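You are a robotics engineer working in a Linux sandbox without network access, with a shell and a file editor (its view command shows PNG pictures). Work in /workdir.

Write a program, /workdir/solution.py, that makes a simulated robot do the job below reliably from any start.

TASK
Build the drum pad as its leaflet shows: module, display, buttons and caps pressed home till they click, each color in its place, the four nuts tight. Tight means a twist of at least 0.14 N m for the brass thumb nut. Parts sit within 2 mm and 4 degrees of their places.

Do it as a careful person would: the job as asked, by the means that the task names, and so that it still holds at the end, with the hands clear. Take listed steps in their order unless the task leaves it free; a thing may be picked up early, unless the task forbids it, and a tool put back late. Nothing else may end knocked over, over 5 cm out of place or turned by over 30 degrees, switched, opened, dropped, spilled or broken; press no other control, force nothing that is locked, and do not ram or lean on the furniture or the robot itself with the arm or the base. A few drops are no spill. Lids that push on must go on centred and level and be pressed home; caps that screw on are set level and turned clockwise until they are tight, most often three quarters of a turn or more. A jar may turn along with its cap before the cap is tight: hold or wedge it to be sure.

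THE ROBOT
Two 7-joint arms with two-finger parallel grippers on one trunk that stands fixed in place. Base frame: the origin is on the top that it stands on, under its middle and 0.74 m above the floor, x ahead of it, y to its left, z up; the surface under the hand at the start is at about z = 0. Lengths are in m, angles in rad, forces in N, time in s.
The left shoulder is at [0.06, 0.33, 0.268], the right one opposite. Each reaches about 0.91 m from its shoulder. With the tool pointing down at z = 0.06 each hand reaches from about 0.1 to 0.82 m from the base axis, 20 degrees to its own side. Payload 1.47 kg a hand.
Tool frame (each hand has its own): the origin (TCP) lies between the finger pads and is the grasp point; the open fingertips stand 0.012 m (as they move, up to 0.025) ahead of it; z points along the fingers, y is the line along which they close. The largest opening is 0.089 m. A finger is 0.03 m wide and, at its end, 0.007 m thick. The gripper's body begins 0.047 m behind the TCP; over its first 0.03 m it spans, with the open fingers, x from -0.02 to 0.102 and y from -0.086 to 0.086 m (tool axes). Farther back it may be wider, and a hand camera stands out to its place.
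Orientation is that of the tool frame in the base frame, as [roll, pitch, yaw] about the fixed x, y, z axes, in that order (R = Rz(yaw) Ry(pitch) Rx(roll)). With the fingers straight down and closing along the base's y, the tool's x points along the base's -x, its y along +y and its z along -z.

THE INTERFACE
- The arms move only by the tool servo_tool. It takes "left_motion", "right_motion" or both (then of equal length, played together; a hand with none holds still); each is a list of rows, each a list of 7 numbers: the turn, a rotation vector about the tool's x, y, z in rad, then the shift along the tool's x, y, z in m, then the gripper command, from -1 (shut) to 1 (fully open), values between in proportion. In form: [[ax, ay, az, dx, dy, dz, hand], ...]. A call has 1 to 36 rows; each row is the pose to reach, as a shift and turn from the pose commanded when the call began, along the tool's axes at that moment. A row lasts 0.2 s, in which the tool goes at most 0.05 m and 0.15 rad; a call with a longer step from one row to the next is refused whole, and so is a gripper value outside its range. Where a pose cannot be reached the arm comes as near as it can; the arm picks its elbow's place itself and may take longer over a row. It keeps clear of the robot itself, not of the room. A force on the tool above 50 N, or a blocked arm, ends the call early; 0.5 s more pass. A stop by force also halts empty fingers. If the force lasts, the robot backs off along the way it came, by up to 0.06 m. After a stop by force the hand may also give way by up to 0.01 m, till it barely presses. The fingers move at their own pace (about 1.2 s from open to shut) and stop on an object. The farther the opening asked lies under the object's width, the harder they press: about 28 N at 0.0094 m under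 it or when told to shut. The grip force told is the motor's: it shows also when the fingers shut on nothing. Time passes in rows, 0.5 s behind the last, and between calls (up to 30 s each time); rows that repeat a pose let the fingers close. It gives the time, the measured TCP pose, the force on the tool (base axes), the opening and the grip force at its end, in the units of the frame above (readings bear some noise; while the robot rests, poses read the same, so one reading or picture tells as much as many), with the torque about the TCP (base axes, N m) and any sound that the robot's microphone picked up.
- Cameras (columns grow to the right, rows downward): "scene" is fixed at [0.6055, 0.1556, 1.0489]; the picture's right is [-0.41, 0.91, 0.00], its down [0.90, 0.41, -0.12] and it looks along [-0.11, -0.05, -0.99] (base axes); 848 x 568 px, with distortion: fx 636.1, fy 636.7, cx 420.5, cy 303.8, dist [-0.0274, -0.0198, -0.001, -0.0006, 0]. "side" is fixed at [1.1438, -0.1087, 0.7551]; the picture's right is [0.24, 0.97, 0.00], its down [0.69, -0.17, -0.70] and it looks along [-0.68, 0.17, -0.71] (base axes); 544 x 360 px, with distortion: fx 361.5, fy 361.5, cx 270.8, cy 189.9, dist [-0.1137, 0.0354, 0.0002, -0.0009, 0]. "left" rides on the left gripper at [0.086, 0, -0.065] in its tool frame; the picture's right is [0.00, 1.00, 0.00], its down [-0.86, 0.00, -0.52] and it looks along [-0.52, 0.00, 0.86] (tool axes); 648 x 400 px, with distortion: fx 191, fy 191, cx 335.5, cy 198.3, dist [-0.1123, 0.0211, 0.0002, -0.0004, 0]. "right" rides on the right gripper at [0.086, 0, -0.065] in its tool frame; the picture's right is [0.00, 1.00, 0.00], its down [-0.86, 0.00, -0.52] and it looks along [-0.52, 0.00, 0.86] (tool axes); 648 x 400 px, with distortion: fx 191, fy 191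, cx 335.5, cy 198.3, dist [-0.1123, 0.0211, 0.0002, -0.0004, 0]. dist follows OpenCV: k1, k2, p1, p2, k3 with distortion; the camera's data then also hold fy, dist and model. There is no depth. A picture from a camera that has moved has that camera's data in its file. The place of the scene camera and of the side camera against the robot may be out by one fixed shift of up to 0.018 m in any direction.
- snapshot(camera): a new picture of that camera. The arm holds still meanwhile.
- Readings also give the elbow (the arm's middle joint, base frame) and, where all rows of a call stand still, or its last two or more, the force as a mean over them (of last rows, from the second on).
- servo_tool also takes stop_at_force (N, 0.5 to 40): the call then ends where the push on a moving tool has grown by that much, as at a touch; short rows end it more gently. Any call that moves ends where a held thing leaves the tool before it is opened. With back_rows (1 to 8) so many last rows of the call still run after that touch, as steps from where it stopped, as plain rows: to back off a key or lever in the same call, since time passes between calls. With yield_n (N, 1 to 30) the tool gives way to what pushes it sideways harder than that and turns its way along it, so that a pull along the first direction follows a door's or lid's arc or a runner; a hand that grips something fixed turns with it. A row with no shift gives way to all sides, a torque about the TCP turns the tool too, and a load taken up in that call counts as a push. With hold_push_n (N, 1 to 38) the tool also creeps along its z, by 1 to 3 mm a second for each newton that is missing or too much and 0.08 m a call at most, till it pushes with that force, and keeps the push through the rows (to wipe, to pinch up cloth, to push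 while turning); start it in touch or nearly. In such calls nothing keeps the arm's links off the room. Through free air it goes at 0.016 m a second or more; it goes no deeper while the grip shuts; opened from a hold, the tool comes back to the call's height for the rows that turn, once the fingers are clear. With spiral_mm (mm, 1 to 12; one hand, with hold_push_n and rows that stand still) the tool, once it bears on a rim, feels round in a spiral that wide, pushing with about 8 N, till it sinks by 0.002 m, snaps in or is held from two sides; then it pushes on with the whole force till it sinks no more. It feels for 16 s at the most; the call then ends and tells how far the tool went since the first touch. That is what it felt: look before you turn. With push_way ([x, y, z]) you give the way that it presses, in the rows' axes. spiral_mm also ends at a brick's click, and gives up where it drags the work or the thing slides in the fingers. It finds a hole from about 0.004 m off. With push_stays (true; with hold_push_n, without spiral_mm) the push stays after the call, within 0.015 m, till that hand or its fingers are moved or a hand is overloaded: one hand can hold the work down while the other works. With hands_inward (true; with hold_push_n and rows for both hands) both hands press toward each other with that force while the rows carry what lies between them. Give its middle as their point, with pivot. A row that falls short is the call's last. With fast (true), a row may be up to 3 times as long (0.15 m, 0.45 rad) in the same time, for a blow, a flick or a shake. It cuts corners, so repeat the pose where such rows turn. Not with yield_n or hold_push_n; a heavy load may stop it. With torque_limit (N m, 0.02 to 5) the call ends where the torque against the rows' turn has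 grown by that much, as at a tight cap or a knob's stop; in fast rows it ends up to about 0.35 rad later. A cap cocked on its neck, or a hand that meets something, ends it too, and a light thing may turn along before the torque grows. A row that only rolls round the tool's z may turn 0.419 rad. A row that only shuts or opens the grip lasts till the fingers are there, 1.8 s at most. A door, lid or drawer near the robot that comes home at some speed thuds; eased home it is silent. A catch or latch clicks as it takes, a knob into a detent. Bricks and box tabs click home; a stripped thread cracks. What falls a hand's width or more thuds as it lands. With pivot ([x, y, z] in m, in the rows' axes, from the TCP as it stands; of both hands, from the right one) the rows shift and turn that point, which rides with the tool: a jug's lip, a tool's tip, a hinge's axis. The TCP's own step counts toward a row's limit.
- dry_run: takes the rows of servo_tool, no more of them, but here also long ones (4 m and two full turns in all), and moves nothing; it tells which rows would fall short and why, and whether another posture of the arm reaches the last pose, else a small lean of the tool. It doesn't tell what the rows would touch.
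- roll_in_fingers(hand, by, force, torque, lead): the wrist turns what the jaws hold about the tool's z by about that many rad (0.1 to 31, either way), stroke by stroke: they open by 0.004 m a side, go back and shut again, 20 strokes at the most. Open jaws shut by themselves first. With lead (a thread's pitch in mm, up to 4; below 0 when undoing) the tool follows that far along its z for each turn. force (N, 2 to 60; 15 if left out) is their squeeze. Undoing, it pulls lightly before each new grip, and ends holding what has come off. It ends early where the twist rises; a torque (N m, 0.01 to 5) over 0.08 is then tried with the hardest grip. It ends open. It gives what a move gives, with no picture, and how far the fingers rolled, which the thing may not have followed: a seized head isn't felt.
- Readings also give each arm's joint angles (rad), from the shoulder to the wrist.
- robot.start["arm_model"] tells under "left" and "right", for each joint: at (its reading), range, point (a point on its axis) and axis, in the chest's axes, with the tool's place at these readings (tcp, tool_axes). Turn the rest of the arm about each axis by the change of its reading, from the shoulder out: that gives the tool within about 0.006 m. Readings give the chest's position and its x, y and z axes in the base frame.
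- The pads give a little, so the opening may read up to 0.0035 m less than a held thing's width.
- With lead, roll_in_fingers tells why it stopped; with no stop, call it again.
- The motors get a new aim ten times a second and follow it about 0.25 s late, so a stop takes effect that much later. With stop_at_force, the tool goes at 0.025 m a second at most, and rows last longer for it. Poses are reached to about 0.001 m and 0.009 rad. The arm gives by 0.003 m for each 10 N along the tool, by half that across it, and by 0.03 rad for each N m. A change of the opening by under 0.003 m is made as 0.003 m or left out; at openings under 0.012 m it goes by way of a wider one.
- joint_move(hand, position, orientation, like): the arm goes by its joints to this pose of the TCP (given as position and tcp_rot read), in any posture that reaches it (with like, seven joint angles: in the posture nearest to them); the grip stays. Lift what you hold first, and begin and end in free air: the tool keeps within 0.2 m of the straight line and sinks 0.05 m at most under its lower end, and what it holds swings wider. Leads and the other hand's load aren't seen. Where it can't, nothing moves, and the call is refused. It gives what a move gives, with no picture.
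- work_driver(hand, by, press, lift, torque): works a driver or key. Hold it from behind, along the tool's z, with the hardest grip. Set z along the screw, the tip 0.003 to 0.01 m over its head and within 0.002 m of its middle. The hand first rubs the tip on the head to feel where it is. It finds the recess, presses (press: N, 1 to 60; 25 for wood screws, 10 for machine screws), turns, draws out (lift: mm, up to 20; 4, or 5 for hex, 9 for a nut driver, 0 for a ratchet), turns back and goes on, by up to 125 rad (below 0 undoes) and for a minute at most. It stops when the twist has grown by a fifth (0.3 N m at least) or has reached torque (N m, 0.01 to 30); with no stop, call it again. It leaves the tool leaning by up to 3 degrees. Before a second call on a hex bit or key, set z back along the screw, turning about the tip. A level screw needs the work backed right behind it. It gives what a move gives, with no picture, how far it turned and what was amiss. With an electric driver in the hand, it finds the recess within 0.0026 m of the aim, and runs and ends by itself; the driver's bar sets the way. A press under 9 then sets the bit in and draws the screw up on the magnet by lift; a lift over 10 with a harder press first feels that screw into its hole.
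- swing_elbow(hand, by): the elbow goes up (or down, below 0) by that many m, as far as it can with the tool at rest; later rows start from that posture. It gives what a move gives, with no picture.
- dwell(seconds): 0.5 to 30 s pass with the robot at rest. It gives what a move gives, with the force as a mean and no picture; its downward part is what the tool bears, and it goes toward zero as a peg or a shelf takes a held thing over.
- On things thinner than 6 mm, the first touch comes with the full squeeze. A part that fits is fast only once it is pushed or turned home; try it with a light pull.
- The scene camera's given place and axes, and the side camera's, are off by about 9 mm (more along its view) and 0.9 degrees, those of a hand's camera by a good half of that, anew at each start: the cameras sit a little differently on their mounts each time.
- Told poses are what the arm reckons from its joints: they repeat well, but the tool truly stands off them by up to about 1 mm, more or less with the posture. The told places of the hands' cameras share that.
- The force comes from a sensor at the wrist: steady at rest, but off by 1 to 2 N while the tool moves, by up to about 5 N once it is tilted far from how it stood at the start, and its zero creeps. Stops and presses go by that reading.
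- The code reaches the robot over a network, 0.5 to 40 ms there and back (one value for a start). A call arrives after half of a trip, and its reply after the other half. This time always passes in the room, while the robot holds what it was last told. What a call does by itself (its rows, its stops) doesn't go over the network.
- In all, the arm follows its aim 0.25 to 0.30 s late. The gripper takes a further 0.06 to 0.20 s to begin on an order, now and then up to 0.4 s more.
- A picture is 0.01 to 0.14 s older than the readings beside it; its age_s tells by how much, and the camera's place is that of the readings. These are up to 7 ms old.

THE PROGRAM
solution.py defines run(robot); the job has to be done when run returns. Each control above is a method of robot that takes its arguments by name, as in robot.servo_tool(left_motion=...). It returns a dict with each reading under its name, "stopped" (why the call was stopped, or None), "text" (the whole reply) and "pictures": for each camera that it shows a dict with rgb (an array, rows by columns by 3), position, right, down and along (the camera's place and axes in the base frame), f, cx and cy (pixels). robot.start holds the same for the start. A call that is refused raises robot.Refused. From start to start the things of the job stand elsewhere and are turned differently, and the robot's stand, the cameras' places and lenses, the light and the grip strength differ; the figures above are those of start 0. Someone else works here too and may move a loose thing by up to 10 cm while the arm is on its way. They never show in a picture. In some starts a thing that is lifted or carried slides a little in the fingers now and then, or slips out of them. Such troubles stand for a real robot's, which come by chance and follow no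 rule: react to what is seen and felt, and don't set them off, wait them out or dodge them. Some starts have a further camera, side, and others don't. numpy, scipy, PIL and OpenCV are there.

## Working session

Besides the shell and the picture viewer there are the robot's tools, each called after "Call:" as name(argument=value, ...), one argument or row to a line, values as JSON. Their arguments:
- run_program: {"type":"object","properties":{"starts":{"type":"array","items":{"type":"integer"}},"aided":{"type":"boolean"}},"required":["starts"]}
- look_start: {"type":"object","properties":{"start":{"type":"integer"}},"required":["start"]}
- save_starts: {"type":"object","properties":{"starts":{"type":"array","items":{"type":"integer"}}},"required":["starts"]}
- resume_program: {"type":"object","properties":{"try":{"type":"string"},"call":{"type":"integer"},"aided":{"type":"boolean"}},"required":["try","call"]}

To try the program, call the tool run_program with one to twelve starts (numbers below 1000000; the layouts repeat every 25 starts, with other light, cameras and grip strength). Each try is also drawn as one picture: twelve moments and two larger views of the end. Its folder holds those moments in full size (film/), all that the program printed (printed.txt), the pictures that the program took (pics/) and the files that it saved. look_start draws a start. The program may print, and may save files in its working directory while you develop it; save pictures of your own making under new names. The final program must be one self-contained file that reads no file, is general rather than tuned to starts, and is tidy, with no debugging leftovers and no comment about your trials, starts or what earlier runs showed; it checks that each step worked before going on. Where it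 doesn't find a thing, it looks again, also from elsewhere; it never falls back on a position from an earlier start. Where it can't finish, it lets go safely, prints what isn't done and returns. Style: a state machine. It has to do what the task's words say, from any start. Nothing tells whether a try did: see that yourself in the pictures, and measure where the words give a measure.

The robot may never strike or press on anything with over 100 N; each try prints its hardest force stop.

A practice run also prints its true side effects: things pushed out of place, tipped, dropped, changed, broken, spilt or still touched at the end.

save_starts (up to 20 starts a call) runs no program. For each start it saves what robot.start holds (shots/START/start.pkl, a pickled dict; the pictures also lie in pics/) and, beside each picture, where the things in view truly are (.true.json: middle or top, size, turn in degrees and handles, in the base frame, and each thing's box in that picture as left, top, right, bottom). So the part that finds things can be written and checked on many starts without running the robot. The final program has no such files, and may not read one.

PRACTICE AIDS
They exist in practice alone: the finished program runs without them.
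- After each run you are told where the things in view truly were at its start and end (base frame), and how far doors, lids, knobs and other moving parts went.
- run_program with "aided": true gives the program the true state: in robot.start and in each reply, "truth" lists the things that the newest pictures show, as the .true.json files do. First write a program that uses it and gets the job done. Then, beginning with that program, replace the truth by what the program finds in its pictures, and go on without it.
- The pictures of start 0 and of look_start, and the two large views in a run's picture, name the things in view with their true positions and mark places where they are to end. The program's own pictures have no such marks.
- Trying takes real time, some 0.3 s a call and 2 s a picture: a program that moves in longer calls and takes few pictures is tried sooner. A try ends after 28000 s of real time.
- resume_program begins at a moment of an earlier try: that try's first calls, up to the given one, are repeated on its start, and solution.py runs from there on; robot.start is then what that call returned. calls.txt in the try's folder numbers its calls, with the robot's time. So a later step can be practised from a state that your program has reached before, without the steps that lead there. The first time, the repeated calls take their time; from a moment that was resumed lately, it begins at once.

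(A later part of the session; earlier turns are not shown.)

```bash
cd /workdir && cat src/e_parts.py
```

```text
# ------------------------------------------------------------------------------------------------
# Finding the small parts
# ------------------------------------------------------------------------------------------------

EVEN = np.array([1.2 * MM, 1.2 * MM, 1e-5, 1e-4, 1e-4, 0.1])
ASKEW = np.array([1.2 * MM, 1.2 * MM, 1.2 * MM, 0.12, 0.12, 0.12])
SEATED = np.array([0.6 * MM, 0.6 * MM, 1.5 * MM, 0.02, 0.02, 0.03])
GRASPED = np.array([1.2 * MM, 1e-5, 1e-5, 1e-4, 1e-4, 0.1])
SEEN_SHORT = {"button": 0.65 * MM, "nut": 0.3 * MM, "display": 0.3 * MM}


class Part:
    """A small part as it was seen.

    score tells how well its shape suited the pictures, and lead by how much better than any other
    guess. freedom is how far a fit may move it, and nothing of it shows below the height floor.
    """

    def __init__(self, kind, colour, pose, overturned=False):
        self.kind, self.colour, self.pose, self.overturned = kind, colour, pose, overturned
        self.shape = OVERTURNED[kind][0] if overturned else SHAPES[kind]
        self.tint = "slate" if overturned else colour
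        self.score, self.lead, self.freedom, self.floor = 0.0, 0.0, EVEN, -np.inf

    def at(self, pose):
        moved = copy.copy(self)
        moved.pose = pose
        return moved

    def edges(self, view):
        edges, bold = self.shape.edges(self.pose.local(view.camera.p))
        edges = placed(edges, self.pose)
        seen = view.sees(edges[:, :3]) & (edges[:, 2] > self.floor)
        return edges[seen], bold[seen]

    @property
    def skin(self):
        return self.pose(self.shape.skin)


def ramp(value, low, high):
    return np.clip((value - low) / (high - low), 0, 1).astype(np.float32)


def paint(view, mat):
    """Gives a view its layers: how much each pixel has each colour, and the edges' directions."""
    pixels = view.project(mat[view.sees(mat)])
    over_mat = np.zeros_like(view.clear)
    over_mat[tuple(pixels.T[::-1].astype(int))] = 1
    over_mat = cv2.morphologyEx(over_mat, cv2.MORPH_CLOSE, np.ones((11, 11)))
    wood = view.sample(pixels)
    wood = wood[(wood[:, 2] < 0.87 * wood[:, 1]) & (wood[:, 2] > 0.55 * wood[:, 1])
                & (wood[:, 0] > wood[:, 1]) & (wood[:, 0] < 1.4 * wood[:, 1]) & (wood[:, 0] < 250)]
    wood = np.median(wood / wood[:, 1:2], 0) if len(wood) > 40 else np.array([1.19, 1, 0.74])
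    rgb = cv2.GaussianBlur(view.rgb, (0, 0), 0.6)
    r, g, b = np.moveaxis(np.log((rgb + 6) / (175 * wood + 6)).astype(np.float32), -1, 0)
    a, c = r - g, b - g
    backdrop = cv2.medianBlur(view.rgb[..., 2].astype(np.uint8), 91 if view.arm else 61)
    gleam = np.log((rgb[..., 2] + 6) / (backdrop + 6.0))
    grey = ramp(c, 0.04, 0.13) * ramp(c, 0.6, 0.4) * ramp(abs(a + 0.1), 0.35, 0.2)
    gold = ramp(c, -0.12, -0.35) * ramp(a, -0.45, -0.3) * ramp(a + 0.2 * c, 0.3, 0.15)
    warm = ramp(a + 0.2 * c, -0.16, -0.06)
    blue = ramp(c, 0.36, 0.6) * ramp(a, -0.05, -0.25)
    tints = {
        "red": ramp(a, 0.2, 0.55) * ramp(c, -0.15, 0.05) * ramp(c, 0.7, 0.5),
        "green": ramp(a, -0.3, -0.6) * ramp(c, 0.25, 0.05), "blue": blue,
        "yellow": gold * (1 - 0.6 * warm), "brass": gold * (0.4 + 0.6 * warm),
        "white": grey * ramp(gleam + 0.5 * over_mat, 0.1, 0.33),
        "slate": np.maximum(blue, grey * ramp(gleam, -0.25, -0.6))}
    view.tints = {colour: (255 * tint).astype(np.uint8) for colour, tint in tints.items()}
    view.shade = g.copy()
    shades = np.stack([0.5 * g, a, 1.3 * c], -1)
    dx, dy = (cv2.Sobel(shades, -1, *order, scale=1 / 8) for order in ((1, 0), (0, 1)))
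    field = np.stack([(dx * dx - dy * dy).sum(2), 2 * (dx * dy).sum(2)], -1)
    field /= np.linalg.norm(field, axis=2, keepdims=True) + 0.028 ** 2
    view.fields = [cv2.GaussianBlur(field * view.clear[..., None], (0, 0), s) for s in (0.6, 1.5)]


def sharpness(view, point):
    """Pixels a mm at point, counting less toward the picture's rim."""
    local = view.camera.local(point)
    return view.focus[0] * MM / np.linalg.norm(local, axis=-1) * np.sqrt(abs(unit(local)[..., 2]))


def shifted_points(part, points, steps):
    """Points of the part after each small shift and turn of it."""
    reach = points @ part.pose.R.T
    return part.pose.p + steps[:, None, :3] + reach + np.cross(steps[:, None, 3:], reach)


def hole_merit(part, view, steps):
    """For each step, whether the end that faces the view is dark in its middle as it should be."""
    eye = unit(part.pose.local(view.camera.p))
    end = np.sign(eye[2])
    reach = around(5.5, 6) + UP * end * part.shape.height / 2
    points = shifted_points(part, reach, steps)
    shades = view.sample(view.project(points), view.shade)
    dark = ramp(np.median(shades[:, 1:], axis=1) - shades[:, 0], 0.08, 0.4)
    merit = 2 * dark - 1 if end in part.shape.holes else -dark
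    return merit * ramp(abs(eye[2]), 0.25, 0.55) * view.sees(points[0]).all()


def suit(part, views, steps=np.zeros((1, 6)), blur=False):
    """For each small shift and turn of the part, how well its edges suit the pictures."""
    total, weight = np.zeros(len(steps)), 1e-9
    for view in views:
        edges, bold = part.edges(view)
        if not bold.any():
            continue
        points, scale = edges[:, :3], sharpness(view, part.pose.p)
        ways = np.concatenate([np.broadcast_to(np.eye(3)[:, None], (3,) + points.shape),
                               np.cross(np.eye(3)[:, None], points - part.pose.p),
                               [edges[:, 3:], 0 * points]])
        pixels = view.project(points + 1e-4 * ways)
        slopes = (pixels[:7] - pixels[7]) / 1e-4
        normal = unit(slopes[6])[:, ::-1] * [1, -1]
        double = np.c_[normal[:, 0] ** 2 - normal[:, 1] ** 2, 2 * normal.prod(1)]
        pixels = pixels[7] + np.tensordot(steps, slopes[:6], 1)
        merit = np.einsum("sek,ek->s", view.sample(pixels, view.fields[blur]), double)
        for side in (1, -1):
            beside = pixels[:, bold] + side * (1.3 + 1.2 * scale * blur) * normal[bold]
            merit += side * view.tint(beside, part.tint).sum(1)
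        middle = (pixels[:, bold] + pixels.mean(1, keepdims=True)) / 2
        merit += 0.5 * (view.tint(middle, part.tint) - 0.7).sum(1)
        if part.shape.holes and not blur:
            merit += 5 * hole_merit(part, view, steps)
        total += merit * scale
        weight += (bold.sum() + 0.3 * (~bold).sum()) * scale
    return total / weight / 2


SCATTER = np.random.default_rng(0).standard_normal((5, 150, 6)) * np.sign(np.arange(150))[:, None]


def unrest(part, ground, steps):
    """For each step, by how much the part would sink into the ground or lack support."""
    points = shifted_points(part, part.shape.skin[::3], steps)
    sunk = (ground.widened(-3)(points) - points[..., 2]).max(1)
    gaps = points[..., 2] - ground.widened(3)(points)
    sides = [(points[0] - part.pose.p) @ level(a * 60 * DEG) > 2 * MM for a in range(6)]
    hanging = np.max([gaps[:, side].min(1) for side in sides], 0)
    return np.maximum(sunk - 0.8 * MM, 0) + np.maximum(hanging - MM, 0)


def improve(part, views, spread, ground=None):
    """The part moved, within a few times spread, to where it suits the pictures best."""
    def merit(steps, blur):
        scores = suit(part, views, steps, blur)
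        return scores - 40 * unrest(part, ground, steps) if ground else scores

    for scatter, size in zip(SCATTER, (1, 0.7, 0.5, 0.3, 0.15)):
        steps = scatter * spread * size
        if not part.shape.box:
            steps[:, 3:] -= np.outer(steps[:, 3:] @ part.pose.axis, part.pose.axis)
        part = part.at(part.pose.nudged(steps[np.argsort(-merit(steps, size > 0.5))[:5]].mean(0)))
    part.score = float(merit(np.zeros((1, 6)), False)[0])
    return part


def polish(part, views, freedom, reaches=(1.5, 1)):
    """The part fitted to a fraction of a pixel."""
    start = part.pose
    for reach in reaches:
        pose, edges = part.pose, [e[bold] for e, bold in map(part.edges, views)]
        traced = [view.trace(e, reach) for view, e in zip(views, edges)]
        points = [pose.local(e[:, :3]) for e in edges]
        moved = start.step_to(pose)

        def residuals(step):
            return np.concatenate([edge_misfit(view, pose.nudged(step)(p), t)
                                   for view, p, t in zip(views, points, traced)])

        part = part.at(pose.nudged(
            least_squares(residuals, 6, lambda s: (moved + s) / freedom, 0.5, 2)))
    return part


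def turn_to_tab(part, views):
    """A display turned so that its gold tab lies where the pictures show it; others as they are."""
    if part.kind != "display" or part.overturned:
        return part
    angles = np.arange(0, 360, 2) * DEG
    spots = part.pose(np.array([9, 10.5, 12])[:, None, None] * MM * level(angles - np.pi / 2)
                      + UP * (part.shape.height / 2 + 0.7 * MM))
    gold = sum((view.sample(view.project(spots)) @ [1, 0, -0.8]).sum(0).clip(0)
               * sharpness(view, part.pose.p) for view in views)
    gold = ramp(gold - np.median(gold), *np.array([0.3, 0.7]) * (np.ptp(gold) + 1))
    return part.at(part.pose * Pose.flat((0, 0, 0), heading(gold @ level(angles))))


def groove(part, view):
    """How deep a dark ring shows on the near side of the part's top, as around a nut's collar."""
    eye = unit(part.pose.local(view.camera.p))
    ways = level(heading(eye) + np.linspace(-0.8, 0.8, 7))
    spots = np.arange(4, 8.6, 0.5)[:, None, None] * MM * ways + UP * part.shape.height / 2
    shades = view.sample(view.project(part.pose(spots)), view.shade).mean(1)
    rims = np.minimum(np.maximum.accumulate(shades), np.maximum.accumulate(shades[::-1])[::-1])
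    return (rims - shades).max() * (eye[2] > 0.3)


def discoloured(part, view):
    """The share of the display or the module that the view shows in another colour than its own."""
    foot, sketch = part.pose * Pose(-UP * part.shape.height / 2), np.zeros_like(view.clear)
    eye = foot.local(view.camera.p)
    for points, blue in sorted(PIECES[part.kind], key=lambda p: -abs(p[0][:, 2].mean() - eye[2])):
        pixels = view.project(foot(points)).round().astype(np.int32)
        cv2.fillConvexPoly(sketch, cv2.convexHull(pixels), 1 + blue)
    inside = sketch * view.clear > 0
    bluish = ramp(view.rgb[inside] @ [-1.05, 0, 1], 5, 25)
    return np.abs(bluish + 1 - sketch[inside]).sum() / (inside.sum() + 1)


def in_fingers(part, view):
    """The pose of a held part in the tool's frame, as the hand's view shows it.

    The pads square the module's flat sides, so its turn is known better than it can be seen.
    """
    views = [view.in_tool_frame()]
    freedom = GRASPED * [1, 1, 1, 1, 1, 0.001 if part.kind == "module" else 1]
    fit = improve(part, views, freedom)
    if part.shape.holes:
        upturned = improve(part.at(part.pose * Pose(R=turn([np.pi, 0, 0]))), views, freedom)
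        fit = upturned if upturned.score > fit.score - 0.05 else fit
    reaches = (6, 4, 2.5, 1.5, 1) if part.shape.box else (4, 2.5, 1.5, 1)
    pose = polish(fit, views, 2 * freedom, reaches).pose
    return pose.shifted([SEEN_SHORT.get(part.kind, 0), 0, 0])


def attitudes(part, askew):
    """The ways in which such a part can rest on even ground, or askew against a step."""
    kind, yaws = part.kind, np.arange(0, 360, 15) * DEG
    if part.overturned:
        return [Rotation.from_euler("ZXZ", [a, tilt * DEG, roll * DEG]).as_matrix()
                for tilt, roll in OVERTURNED[kind][1] for a in yaws]
    if part.shape.box:
        leans = [turn(level(a) * 25 * DEG) for a in yaws[::4]] if askew else [np.eye(3)]
        return [lean @ turn(UP * a) for lean in leans for a in yaws]
    lying = (84, 65, 108) if kind == "button" else (90, 55, 125)
    tipped = ([(25, yaws[::3]), (155, yaws[::3]), (lying[1], yaws), (lying[2], yaws)] if askew
              else [(0, [0]), (180, [0]), (lying[0], yaws)])
    return [turn(UP * a) @ turn([0, tilt * DEG, 0]) for tilt, headings in tipped for a in headings]


def alike(a, b, angle=40 * DEG):
    """Whether two parts are of one kind and turned much the same way."""
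    axes = slice(0 if a.shape.box else 2, 3)
    return a.kind == b.kind and (a.pose.R * b.pose.R).sum(0)[axes].min() > np.cos(angle)


def match(guess, ground, views):
    """The likeliest poses near a guess for such a part at rest on the ground."""
    shape, point = guess.shape, guess.pose.p
    size = np.abs(shape.skin).max()
    ticks = np.arange(-8, 9) * 2 * MM
    shifts = np.array([(x, y, 0, 0, 0, 0) for x in ticks for y in ticks
                       if np.hypot(x, y) < 0.6 * size + 2 * MM])
    levels = np.unique(ground(point + ring(0, 0, 0, size / MM + 6, 16)[:, :3]))
    fits = []
    for askew in (False, True) if len(levels) > 1 and not guess.overturned else (False,):
        rough = []
        for axes in attitudes(guess, askew):
            part = guess.at(Pose(point, axes).at_height(shape.depth(axes)))
            points = shifted_points(part, shape.skin[::3], shifts)
            rises = np.maximum((ground.widened(-3)(points) - points[..., 2]).max(1), levels[0])
            if not askew:
                rises = levels[np.abs(rises[:, None] - levels).argmin(1)]
            steps = shifts + np.outer(rises, [0, 0, 1, 0, 0, 0])
            scores = suit(part, views[:3], steps, True)
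            part.pose, part.score = part.pose.nudged(steps[scores.argmax()]), scores.max()
            rough.append(part)
        starts, most = [], 8 if guess.overturned else 4
        for part in sorted(rough, key=lambda part: -part.score):
            if len(starts) < most and part.score > 0.2 and not any(alike(part, s) for s in starts):
                starts.append(part)
        for part in starts:
            part.freedom = ASKEW if askew else EVEN
            fit = improve(part, views, part.freedom, ground)
            fit.score -= 0.025 * askew + 0.13 * fit.overturned
            if fit.kind == "nut":
                fit.score -= np.mean([groove(fit, view) for view in views])
                fit.score -= 0.05 * (fit.pose.tilt < 35 * DEG)
            fits.append(fit)
    return fits


def match_either_way(kind, colour, point, ground, views):
    """A list of the likeliest pose for the display or the module, upright or overturned."""
    def merit(fit):
        return fit.score - 2 * np.mean([discoloured(fit, view) for view in views])

    guesses = [Part(kind, colour, Pose(point), overturned) for overturned in (False, True)]
    return sorted((fit for guess in guesses for fit in match(guess, ground, views)), key=merit)[-1:]


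def match_seat(kind, colour, seat, ground, views):
    """The likeliest poses for such a part that has dropped into that seat."""
    part = Part(kind, colour, seat)
    part.freedom, part.floor = SEATED, ground.widened(-4)(seat.p) - MM
    return [improve(part.at(seat.raised(rise * MM)), views, SEATED) for rise in (1, 5, 9)]


def blobs(views, grid, cell):
    """Places on a grid of points where the views agree on a colour, the clearest first."""
    weights = [view.sees(grid) * sharpness(view, grid) ** 2 for view in views]
    pixels = [view.project(grid) for view in views]
    found = []
    for colour in KINDS:
        share = sum(w * view.tint(p, colour)
                    for view, w, p in zip(views, weights, pixels)) / (sum(weights) + 0.05)
        core = ndimage.gaussian_filter(share, 4 * MM / cell)
        rise = core - 0.8 * ndimage.gaussian_filter(share, 20 * MM / cell)
        peaks = (rise == ndimage.maximum_filter(rise, int(18 * MM / cell))) & (rise > 0.2)
        found += list(zip(rise[peaks], itertools.repeat(colour), grid[peaks]))
    return sorted(found, key=lambda blob: -blob[0])


def identify(colour, point, ground, views, seats, laid):
    """The part of that colour near point, on the ground or in one of the free seats, or None."""
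    sought = {step.kind: step.colour for step in seats
              if step.kind in OVERTURNED and colour in (step.colour, "slate")}
    fits = [fit for kind in KINDS[colour] if kind not in sought
            for fit in match(Part(kind, colour, Pose(point)), ground, views)]
    for kind in sought:
        fits += match_either_way(kind, sought[kind], point, ground, views)
    fits += [fit for step, seat in seats.items()
             if step.kind in KINDS[colour] and apart(seat.p, point) < 0.02
             for fit in match_seat(step.kind, colour, seat, ground, views)]
    if not fits:
        return None
    for fit in fits:
        if laid and alike(fit, laid) and apart(fit.pose.p, laid.pose.p) < 0.025:
            fit.score += 0.1
    best = max(fits, key=lambda fit: fit.score)
    best.lead = best.score - max([fit.score for fit in fits if not alike(fit, best)], default=0)
    best = polish(turn_to_tab(best, views), views, best.freedom, (1.5, 1, 1))
    best.floor = -np.inf
    return best
```

```bash
cd /workdir && cat src/f_bench.py src/g_plan.py
```

```text
# ------------------------------------------------------------------------------------------------
# What stands on the table
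# ------------------------------------------------------------------------------------------------

class Relief:
    """Heights above the table, in cells of 1 mm. Called with points, it gives those there."""

    CORNER = np.array([-0.7, -0.35])

    def __init__(self, mat, heights=None):
        self.mat, self.wider = mat, {}
        self.heights = np.zeros((900, 1400), np.uint16) if heights is None else heights

    def cells(self, points):
        cells = (self.mat.local(points)[..., :2] - self.CORNER) / MM + 0.5
        return np.clip(cells, 0, np.array(self.heights.shape[::-1]) - 1).astype(np.int32)

    def __call__(self, points):
        cells = self.cells(points)
        return self.heights[cells[..., 1], cells[..., 0]] * (0.1 * MM)

    def with_blocks(self, blocks):
        """With these boxes on it, each given with the pose of its frame."""
        heights = self.heights.copy()
        corners = [pose(box_points(*box, 1)) for pose, box in blocks]
        for points in sorted(corners, key=lambda points: points[:, 2].max()):
            cv2.fillConvexPoly(heights, cv2.convexHull(self.cells(points)),
                               round(points[:, 2].max() / (0.1 * MM)))
        return Relief(self.mat, np.maximum(heights, self.heights))

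    def with_parts(self, parts):
        heights = self.heights.copy()
        for part in parts:
            skin = part.skin
            np.maximum.at(heights, tuple(self.cells(skin).T[::-1]),
                          np.maximum(skin[:, 2] / (0.1 * MM), 0).astype(np.uint16))
        return Relief(self.mat, heights)

    def widened(self, by):
        """With everything wider on all sides by so many mm, or narrower."""
        if by not in self.wider:
            disc = cv2.getStructuringElement(cv2.MORPH_ELLIPSE, (2 * abs(by) + 1,) * 2)
            change = cv2.dilate if by > 0 else cv2.erode
            self.wider[by] = Relief(self.mat, change(self.heights, disc))
        return self.wider[by]


def search_kit(scene):
    """Rough poses of the three panels from the scene camera."""
    def search(name, centre, radius, yaws, cell):
        centre = np.r_[centre[:2], PANELS[name].rest]
        return search_panel(PANELS[name], scene, centre, radius, yaws, cell)

    case = search("case", (0.45, 0), 0.35, np.arange(0, 180, 2) * DEG, 4 * MM)
    if case.R[:2, 1] @ case.p[:2] > 0:
        case = Pose.flat(case.p, case.yaw + np.pi)
    yaws = case.yaw + np.array([-4, 0, 4, 176, 180, 184]) * DEG
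    return {"case": case, **{name: search(name, case.p, 0.42, yaws, 3 * MM)
                             for name in ("board", "plate")}}


def align_scene(scene, rough, panels):
    """Corrects the scene camera's place so that it shows the panels where they were measured."""
    case = panels["case"]
    edges = np.vstack([placed(PANELS[name].edges, case.inverse() * pose)
                       for name, pose in panels.items()])
    true, seen = (np.array([poses[name].p @ [1, 1j, 0] for name in panels])
                  for poses in (panels, rough))
    twist = np.angle(np.vdot(true - true.mean(), seen - seen.mean()))
    shown, _ = fit_edges(edges, Pose.flat(rough["case"].p, case.yaw + twist), [scene],
                         np.array([0.03] * 5 + [0.1]), (8, 6, 4, 3, 2, 1.5, 1.5))
    scene.told = case * shown.inverse() * scene.told


def search_leaflet(scene, case):
    """The pose of the leaflet's foot. It stands behind the case, whiter than what's around it."""
    points = LEAFLET_EDGES[:, :3]
    inward = unit(points.mean(0) - points) * 9 * MM
    u, v = np.meshgrid(np.arange(-0.25, 0.25, 0.006), np.arange(0.12, 0.3, 0.004))
    feet = case.at_height(0)(np.c_[u.ravel(), v.ravel(), np.zeros(u.size)])
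    white, best = scene.rgb.min(2), []
    for angle in np.arange(-30, 31, 1.5) * DEG:
        axes = turn(UP * (case.yaw + angle))
        inner, outer = (scene.project(feet[:, None] + (points + side * inward) @ axes.T)
                        for side in (1, -1))
        seen = scene.sample(inner, scene.clear) & scene.sample(outer, scene.clear)
        contrast = np.clip(scene.sample(inner, white) - scene.sample(outer, white), -40, 50)
        scores = (contrast * seen).sum(1)
        best.append((scores.max(), Pose(feet[scores.argmax()], axes)))
    return fit_edges(LEAFLET_EDGES, max(best, key=lambda b: b[0])[1], [scene], LEVEL, (4, 3, 2))[0]


class Bench:
    """The mat, the leaflet, the panels, the loose parts and the parts that are fitted."""

    def __init__(self, panels, leaflet):
        self.panels, self.rests, self.leaflet = dict(panels), dict(panels), leaflet
        self.mat = panels["case"].at_height(0)
        self.stands = [(panels[name].at_height(0), box)
                       for name in panels for box in PANELS[name].stand]
        self.loose, self.fitted, self.mounted, self.fallen = [], [], {}, set()
        self.update()

    @property
    def case(self):
        return self.panels["case"]

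    def update(self):
        """Brings the ground up to date with the panels."""
        for name, place in self.mounted.items():
            self.panels[name] = self.case * place
        blocks = [(pose, box) for name, pose in self.panels.items() for box in PANELS[name].blocks]
        blocks += [(self.leaflet, box) for box in LEAFLET_BLOCKS]
        self.ground = Relief(self.mat).with_blocks([(self.mat, MAT_BLOCK)] + self.stands + blocks)

    def obstacles(self, but=None):
        fitted = [part.at(self.case * part.pose) for part in self.fitted]
        return self.ground.with_parts([part for part in self.loose if part is not but] + fitted)

    def outline(self, name, view):
        """The edges that a view should show of a panel; of the case, with what is mounted in it."""
        places = {name: Pose(), **(self.mounted if name == "case" else {})}
        top = "plate" if "plate" in places else name
        edges = np.vstack([placed(PANELS[key].edges, places[key])
                           for key in places if top != "plate" or key == top])
        for part in self.fitted:
            if part.kind in ("button", "cap"):
                edges = edges[apart(edges[:, :3], part.pose.p) > 0.014]
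        points = self.panels[name](edges[:, :3])
        rays = points + np.arange(0.007, 0.08, 0.002)[:, None, None] * unit(view.camera.p - points)
        in_sight = (self.obstacles().widened(2)(rays) < rays[..., 2] + MM).all(0)
        return edges[in_sight | (name in self.fallen)], top, places[top]

    def locate(self, view, name="case", freedom=LIFTED, spot=(0, 0, 0)):
        """Finds a panel again, most exactly at a spot of its frame. Gives its pose as seen."""
        (edges, top, place), old = self.outline(name, view), self.panels[name]
        fallen = name in self.fallen
        freedom = ADRIFT if fallen else freedom
        pose, share = fit_edges(edges, old, [view], freedom, (8, 5) * fallen + (4, 2.5, 1.5, 1.2))
        if share < 0.65:
            yaws = self.panels[top].yaw + np.arange(-40, 41, 2) * DEG
            rough = search_panel(PANELS[top], view, self.panels[top].p, 0.11, yaws, 2 * MM)
            again = fit_edges(edges, rough * place.inverse(), [view], freedom)
            pose, share = max((pose, share), again, key=lambda fit: fit[1])
        if share < 0.45:
            raise Setback(f"the {name} doesn't show where it was")
        ray = pose(spot) - view.camera.p
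        point = view.camera.p + ray * (old(spot)[2] - view.camera.p[2]) / ray[2]
        self.panels[name] = pose if fallen else Pose.flat(point, pose.yaw) * Pose(np.negative(spot))
        self.update()
        return pose

    def find_again(self, name, scene):
        """Finds roughly where a panel has fallen, in the scene camera's picture."""
        self.panels[name] = search_panel(PANELS[name], scene, np.r_[self.case.p[:2], 0.04], 0.42,
                                         np.arange(0, 360, 4) * DEG, 3 * MM)
        self.fallen.add(name)
        self.update()

    def measure_fallen(self, name, views):
        pose, share = find_fallen_panel(name, views, self.panels[name]) if views else (None, 0)
        if share < 0.45:
            raise Setback("it is nowhere to be seen")
        self.panels[name] = pose
        self.update()

    def in_the_way(self, name):
        """Whether a loose panel lies on the case or against it."""
        points = self.panels[name](PANELS[name].edges[:, :3])
        return name in self.fallen and PANELS["case"].covers(self.case, points, 0.01).any()

    def renew(self, found, views, centre, radius, wanted):
        """Replaces the loose parts that the views show by those found, up to the numbers wanted."""
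        def stays(point):
            unseen = apart(point, centre) > radius or len(self.showing(views, point)) < 2
            return unseen and all(apart(point, new.pose.p) > 0.014 for new in found)

        kept = [part for part in self.loose if stays(part.pose.p)]
        self.loose, wanted = [], list(wanted)
        for part in sorted(found + kept, key=lambda part: -part.score - 0.1 * (part in found)):
            if (part.kind, part.colour) in wanted:
                wanted.remove((part.kind, part.colour))
                self.loose.append(part)

    def paint(self, view):
        (u0, v0, _), (u1, v1, z) = MAT_BLOCK + np.array([[4, 4, 0], [-4, -4, 0]]) * MM
        if not view.tints:
            paint(view, self.mat(np.mgrid[u0:u1:3 * MM, v0:v1:3 * MM, z:z:1j].reshape(3, -1).T))
        return view

    def showing(self, views, point):
        """Those of the views that show point and what is around it, the sharpest first."""
        nearby = point + box_points((-0.012, -0.012, 0), (0.012, 0.012, 0.012), 0.012)
        shown = []
        for view in views:
            ray = point + np.arange(0.012, 0.3, 0.002)[:, None] * unit(view.camera.p - point)
            if view.sees(nearby).mean() > 0.85 and (self.ground(ray) < ray[:, 2] + 3 * MM).all():
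                shown.append(view)
        return sorted(shown, key=lambda view: -sharpness(view, point))[:5]

    def find_parts(self, views, centre, radius, lost=None, steps=(), laid=None):
        """The loose parts within radius of centre.

        One of the colour lost may also lie on a panel, or stand in the seat of one of the steps.
        laid is a part as the hand has laid it down there.
        """
        seats = {step: self.case * step.place for step in steps}
        grid = ground_grid(centre, radius + 0.05, 3 * MM, 0)
        grid[..., 2] = self.ground.widened(-4)(grid) + 9 * MM
        found = [part.at(self.case * part.pose) for part in self.fitted]
        for _, colour, point in blobs(views, grid, 3 * MM):
            u, v, _ = self.mat.local(point)
            taken = any(np.linalg.norm(part.skin - point, axis=1).min() < 0.009
                        for part in found if part.colour == colour)
            built_on = self.ground(point) > MAT + MM or any(
                PANELS[name].covers(pose, point, 4 * MM) for name, pose in self.panels.items())
            on_table = abs(u) <= 0.58 and -0.26 < v < 0.24 and point[2] <= 0.075
            if (taken or not on_table or apart(point, centre) > radius + 0.02
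                    or (built_on and colour != lost)):
                continue
            shown = self.showing(views, point)
            part = len(shown) > 1 and identify(colour, point, self.ground, shown, seats, laid)
            if part and part.score > 0.27:
                found.append(part)
        kept = found[:len(self.fitted)]
        for part in sorted(found[len(kept):], key=lambda part: -part.score):
            if all(np.linalg.norm(part.pose.p - other.pose.p) > 0.016 for other in kept):
                kept.append(part)
        return [part for part in kept[len(self.fitted):] if apart(part.pose.p, centre) < radius]


# ------------------------------------------------------------------------------------------------
# Planning
# ------------------------------------------------------------------------------------------------

HOVER = 0.05
CEILING = 0.075
GAP = 4 * MM
LOOKING = 0.056
GRAZING = 30
LEANS = np.array([-15, 70]) * DEG
BOWL = np.vstack([ring(0, 0, -60 * np.cos(a), 60 * np.sin(a), 8)[:, :3] for a in (0.3, 0.8, 1.4)])


def hand_room(relief, tools, opening):
    """For each pose, by how many mm the hand keeps clear of what's beside it; 0 if it doesn't."""
    room, skin = np.zeros(len(tools)), hand_skin(round(opening, 3))
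    for first in range(0, len(tools), 200):
        left = np.arange(first, min(first + 200, len(tools)))
        points = tools[left](skin)
        for margin in (2, 3, 5, 8, 12):
            clear = (points[..., 2] - relief.widened(margin)(points) > 1.2 * MM).all(1)
            left, points = left[clear], points[clear]
            room[left] = margin
    return room


def cramped(room):
    """The cost of having so little room."""
    return np.where(room > 0, 12 / np.maximum(room, 1) ** 2, np.inf)


class Planner:
    """Finds paths, viewpoints and grasps that are in reach and clear of what's on the bench."""

    def __init__(self, bench, arms):
        self.bench, self.arms = bench, arms
        for arm in arms:
            arm.leaflet_top = bench.leaflet(line(LEAFLET[2], LEAFLET[3], 40)[:, :3])

    def strain(self, arm, tools, relief):
        """A cost for each pose: low in a comfortable posture, endless if the arm can't be there."""
        if not len(tools):
            return np.zeros(0)
        joints, easy = arm.postures(tools)
        _, points, axes = arm.forward(joints)
        other, = (a for a in self.arms if a is not arm)
        gap = arm.gap(joints)
        wrist = np.stack([points[:, 5] + 0.025 * axes[:, 5], points[:, 5] - 0.025 * axes[:, 5],
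                          points[:, 6], points[:, 6] - 0.09 * tools.R[:, :, 2],
                          0.7 * points[:, 5] + 0.3 * points[:, 3]], 1)
        hand = tools(np.vstack([box_points(*box, 0.05) for box in hand_boxes(0.06)[4:]]))
        clear = np.min([apart(hand, column).min(1) for column in (arm.shoulder, other.shoulder)]
                       + [apart(wrist, column).min(1) - size for column, size in (
                           (other.shoulder, 0.075), (other.home.p, 0.08), (np.zeros(3), 0.005))], 0)
        wrist = wrist[:, :, None] + BOWL
        easy &= (wrist[..., 2] > relief.widened(12)(wrist)).all((1, 2))
        easy &= (gap > -6 * MM) & (clear > 0.105)
        cost = (GRAZING * ramp(gap, 0.025, 0) ** 2 + 45 * ramp(gap, 0, -6 * MM)
                + 4 * ramp(clear, 0.16, 0.1)
                + ramp(joints[:, 3], 0.9, 0.4) + ramp(joints[:, 3], 2.7, 3.1)
                + ramp(joints[:, 5], 0.7, 0.3) + ramp(np.abs(joints[:, [4, 6]]).max(1), 2.5, 3)
                + 0.08 * np.abs(joints - arm.joints)[:, [0, 4, 6]].sum(1)
                + 0.4 * np.abs(joints[:, 4]))
        return np.where(easy, cost, np.inf)

    def access(self, arm, tools, relief, cost):
        """The cost with the strain added of coming down to each pose from above."""
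        cost, possible = np.array(cost, float), np.isfinite(cost)
        cost[possible] += np.maximum(*(self.strain(arm, tools[possible].raised(by), relief)
                                       for by in (0, HOVER)))
        return cost

    def route(self, arm, goal, load):
        """A path round the shoulder from above the arm's aim to above goal, over everything."""
        relief = self.bench.obstacles()
        openings = np.linspace(arm.opening, arm.grip, 3)
        skin = np.vstack([load] + [hand_skin(round(opening, 3)) for opening in openings])
        routes = []
        for ease in (0, 0.4, 1):
            tools = arm.arc(goal, ease)
            points = tools(skin)
            lowest = np.maximum(relief.widened(12)(points) + 0.015, CEILING)
            rises = (lowest - points[..., 2]).max(1)
            rises[[0, -1]] = np.maximum(rises[[0, -1]], 0)
            tools = tools.raised(upper_hull(tools.p[:, 2] + rises) - tools.p[:, 2])
            routes.append(((self.strain(arm, tools, relief)[1:-1] > GRAZING).sum(), tools))
            if not routes[-1][0]:
                break
        return list(min(routes, key=lambda route: route[0])[1])

    def viewpoint(self, arm, point, height, yaw=None, side=None, unlike=()):
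        """A tool pose with the camera at height and point in the free part of its picture.

        It is turned toward yaw, looks from the direction side, or differs from the views unlike.
        """
        slants = np.array([(0, 0.25), (15, 0.1), (0, 0.7), (30, -0.1), (35, -0.5), (45, -0.8)])
        yaws, kinds = combinations(arm.azimuth(point) + np.arange(-170, 171, 20) * DEG, range(6))
        lean, ahead = slants[kinds].T
        rays = UP + ahead[:, None] * level(yaws)
        axes = pointing(yaws, lean * DEG)
        tools = Poses(point + rays * (height - point[2]) - axes @ MOUNT.p, axes)
        relief = self.bench.obstacles()
        cost = 2 * cramped(np.minimum(*(hand_room(relief, tools.raised(-0.015), opening)
                                        for opening in (LOOKING, FULL_OPENING))))
        if yaw is not None:
            cost += 0.5 * kinds + 4 * np.abs(wrap(yaws - yaw))
        if side is not None:
            cost += 6 * np.linalg.norm(unit(rays) - unit(UP + side), axis=1)
        for other in unlike:
            cost += 3 * ramp(np.linalg.norm(unit(rays) - unit(other - point), axis=1), 0.75, 0)
        cost += self.strain(arm, tools, relief)
        return tools[cost.argmin()] if np.isfinite(cost.min()) else None

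    def carry(self, thing, seat, grasps, costs, opening, keyed=True, but=None):
        """The best plan to take what is at pose thing by one of the grasps and bring it to seat."""
        picks, puts = (Poses.of(*(pose * grasp for grasp in grasps)) for pose in (thing, seat))
        relief, plans = self.bench.obstacles(but), []
        rooms = [cramped(hand_room(relief, tools, opening)) if but else np.zeros(len(grasps))
                 for tools in (picks, puts)]
        for arm in self.arms:
            take, put = (self.access(arm, tools, relief, room + costs)
                         for tools, room in zip((picks, puts), rooms))
            before, after = arm.polar(picks)[2], arm.polar(puts)[2]
            cost = take[:, None] + put + 0.1 * np.abs(before[:, None] - after) + 0.3 * np.abs(after)
            if keyed:
                cost[~np.eye(len(grasps), dtype=bool)] = np.inf
            first, second = np.unravel_index(cost.argmin(), cost.shape)
            plans.append(Plan(arm, picks[first], puts[second], opening, cost.min(), True))
        return cheapest(plans)

    def for_panel(self, name, goal):
        """The board is held by its chip, the plate by the web between two of its holes."""
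        if name == "board":
            opening, quarters = 0.02 + 2 * GAP, np.arange(4)
            chip = (0, 0.016, 0.003 + tip_lead(0.02))
            grasps = [Pose(chip, pointing(k * np.pi / 2)) for k in quarters]
            costs = 0.3 * (quarters % 2)
        else:
            opening, grasps, costs = 0.024 + 2 * GAP, [], [0, 1, 1, 1]
            for side, lean in ((-1, -16), (1, -16), (-1, 18), (1, 18)):
                axes = pointing(side * np.pi / 2, lean * DEG)
                corner = np.array([0, -8 - 4.5 * side / np.tan(2 * lean * DEG), -4.5]) * MM
                tip = (-np.sign(lean) * PAD, 0, tip_lead(0.024))
                grasps.append(Pose(corner - axes @ tip, axes))
        return self.carry(self.bench.panels[name], goal, grasps, np.array(costs), opening)

    @staticmethod
    def fitting_grasps(kind):
        fit, shape = FITS[kind], SHAPES[kind]
        yaws = (0, np.pi) if kind == "module" else np.arange(0, 360, 15) * DEG
        place = UP * (fit.tips - shape.height / 2 + tip_lead(fit.neck))
        return [Pose(place, pointing(yaw)) for yaw in yaws]

    def for_part(self, part, step, moves):
        """A plan to fit the part, or else to set it down so that it is nearer to that."""
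        seat, grasps = self.bench.case * step.place, self.fitting_grasps(part.kind)
        relief, puts = self.bench.obstacles(part), Poses.of(*(seat * grasp for grasp in grasps))
        opening = FITS[part.kind].neck + 2 * GAP
        room = cramped(hand_room(relief, puts, opening))
        at_seat = [self.access(arm, puts, relief, room).min() for arm in self.arms]
        plan = None
        if part.pose.tilt < 7 * DEG:
            plan = self.carry(Pose.flat(part.pose.p, part.pose.yaw), seat, grasps,
                              np.zeros(len(grasps)), opening, bool(part.shape.box), part)
        if plan:
            plan.cost -= min(at_seat)
            if plan.cost < 5 * (1 + moves):
                return plan
        fitters = [arm for arm, cost in zip(self.arms, at_seat) if cost < min(at_seat) + 4]
        return cheapest([plan, self.staging(part, relief, fitters)])

    @staticmethod
    def moving_grasps(part):
        """Tool poses that hold the part well enough to move it, with their widths and costs."""
        fit, pose = FITS[part.kind], part.pose
        if part.kind == "module":
            ways, widths = np.vstack([pose.R.T[:2], -pose.R.T[:2]]), np.tile([0.046, fit.width], 2)
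        else:
            first = unit(np.cross(UP, pose.axis) + 1e-6 * pose.R[:, 1])
            ways = np.array([turn(pose.axis * a * DEG) @ first for a in range(0, 360, 15)]
                            + [pose.axis, -pose.axis])
            widths = np.array([fit.width] * 24 + [part.shape.height] * 2)
        way, lean, along, depth = combinations(
            np.flatnonzero(np.abs(ways[:, 2]) < 0.53), np.array([-15, -8, 0, 12, 25, 40, 55]) * DEG,
            np.array([6, 0, -6, -9, -12]) * MM, np.array([3, 4.5, 6, 8, 11]) * MM)
        down = unit(ways[:, 2:] * ways - UP)
        axes = np.stack([np.cross(ways, down), ways, down], 2)[way]
        axes = axes @ Rotation.from_rotvec(np.outer(lean, [0, 1, 0])).as_matrix()
        leads = np.array([tip_lead(width) for width in widths])[way]
        contact = np.c_[along, 0 * along, leads - depth]
        waist = pose(UP * (fit.waist - part.shape.height / 2 + fit.band / 3 * pose.axis[2]))
        held = np.where(way[:, None] < 24, waist, pose.p)
        cost = (2.5 * ramp(depth, 8 * MM, 2 * MM) ** 2 + 1.2 * (along / (12 * MM)) ** 2
                + 2 * np.abs(ways[way, 2]) + 0.5 * np.abs(lean) + 10 * (widths[way] - fit.width))
        return Poses(held - np.einsum("nij,nj->ni", axes, contact), axes), widths[way], cost

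    def staging(self, part, relief, fitters):
        """A plan to stand the part upright on the mat, or else to lay it where that can be done."""
        tools, widths, cost = self.moving_grasps(part)
        for width in np.unique(widths):
            these = widths == width
            cost[these] += cramped(hand_room(relief, tools[these], width + 2 * GAP))
        costs = np.array([self.access(arm, tools, relief, cost) for arm in self.arms])
        axis = part.pose.axis @ tools.R
        endwise = np.abs(axis[:, 1]) > 0.9
        skin, hand = part.skin, hand_skin(round(FITS[part.kind].width, 3))
        lying = (84 if part.kind == "button" else 90) * DEG
        options = []
        for tilt, detour in ((0, 0), (lying, 20), (-lying, 20), (np.pi, 60)):
            if abs(tilt) > part.pose.tilt + 45 * DEG:
                continue
            wanted = np.where(endwise, 0, wrap(np.arctan2(axis[:, 0], -axis[:, 2]) - tilt))
            lean = np.clip(wanted, *LEANS)
            rest = np.abs(wanted - lean) / DEG / (24 if part.shape.holes else 12)
            up = np.c_[np.sin(lean), 0 * lean, -np.cos(lean)]
            turned_up = np.einsum("nij,nj->ni", tools.R, up)
            foot = (skin @ turned_up.T).min(0) - (tools.p * turned_up).sum(1)
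            drop = np.maximum(foot - (hand @ up.T).min(0) + 1.5 * MM, 0)
            extra = detour + 25 * endwise + 3 * rest ** 2 + drop / MM + 0.5 * np.abs(lean)
            extra[(rest >= 1) | (drop >= 3 * MM)] = np.inf
            options += [(cost[k] + extra[k], arm, k, tilt, lean[k], drop[k] - foot[k])
                        for arm, cost in zip(self.arms, costs)
                        for k in np.flatnonzero(np.isfinite(cost + extra))]
        best, tried = None, set()
        for cost, arm, k, tilt, lean, height in sorted(options, key=lambda option: option[0]):
            if best and cost + 6 > best.cost:
                break
            if (arm, tilt, round(lean / 0.15)) not in tried:
                tried.add((arm, tilt, round(lean / 0.15)))
                plan = Plan(arm, tools[k], None, widths[k] + 2 * GAP, cost + 4, False)
                held = part.at(tools[k].inverse() * part.pose)
                self.find_spot(plan, held, lean, height, relief, fitters)
                best = cheapest([best, plan])
        return best

    def clearing(self, part):
        """The neighbour that is most easily taken out of the part's way, and the plan for that."""
        plans = {self.staging(other, self.bench.obstacles(other), []): other
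                 for other in self.bench.loose
                 if other is not part and apart(other.pose.p, part.pose.p) < 0.055}
        plan = cheapest(plans)
        return plan and plans[plan], plan

    def set_aside(self, arm, held, opening):
        """A plan to put down the part that the arm holds at the pose held."""
        lean = np.clip(np.arctan2(held.pose.axis[0], -held.pose.axis[2]), *LEANS)
        skin = np.vstack([held.skin, hand_skin(round(opening, 3))])
        height = -(skin @ pointing(0, lean)[2]).min()
        plan = Plan(arm, arm.aim, None, opening, 0, False)
        self.find_spot(plan, held, lean, height + 1.5 * MM, self.bench.obstacles(), [arm])
        return cheapest([plan])

    def find_spot(self, plan, held, lean, height, relief, fitters):
        """Completes a plan with a free place on the mat, where the tool stands so high over it."""
        u, v = combinations(np.arange(-0.39, 0.391, 0.03), np.arange(-0.15, 0.081, 0.025))
        spots = self.bench.mat(np.c_[u, v, 0 * u])
        patch = np.vstack([ring(0, 0, 0, r, 1 + r // 2)[:, :3] for r in (0, 12, 24, 34)])
        spots = spots[(relief.widened(8)(spots[:, None] + patch) < MAT + MM).all(1)]
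        spot, yaw = combinations(range(len(spots)), np.arange(0, 360, 45) * DEG)
        room = hand_room(relief, Poses(spots[spot], pointing(yaw)).raised(0.035), 0.04)
        hemmed_in = (np.bincount(spot, room < 5, len(spots)) > 0) & bool(held.shape.box)
        spot, twist = combinations(range(len(spots)), np.arange(-165, 166, 15) * DEG)
        spots = spots[spot]
        axes = pointing(plan.arm.azimuth(spots) + twist, lean)
        tools = Poses((spots - axes @ held.pose.p) * [1, 1, 0], axes).raised(MAT + height)
        top = axes @ held.pose.axis
        handy = [(np.abs(apart(spots, arm.shoulder) - 0.44) < 0.17)
                 & ((top[:, 2] > 0.7) | (np.abs(wrap(heading(top) - arm.azimuth(spots))) < 2.2))
                 for arm in fitters or self.arms]
        cost = (cramped(hand_room(relief, tools, plan.opening)) * 2 + 8 * ~np.any(handy, 0)
                + 4 * hemmed_in[spot] + 3 * apart(spots, plan.pick.p)
                + ramp(self.bench.mat.local(spots)[:, 1], -0.05, -0.15))
        cost = self.access(plan.arm, tools, relief, cost)
        plan.cost += cost.min(initial=np.inf)
        if np.isfinite(plan.cost):
            plan.put = tools[cost.argmin()]


class Plan:
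    """An arm takes a thing at the tool pose pick, and at put fits it (final) or sets it down."""

    def __init__(self, arm, pick, put, opening, cost, final):
        self.arm, self.pick, self.put, self.opening = arm, pick, put, opening
        self.cost, self.final = cost, final


def cheapest(plans):
    return min((plan for plan in plans if plan and np.isfinite(plan.cost)),
               key=lambda plan: plan.cost, default=None)
```

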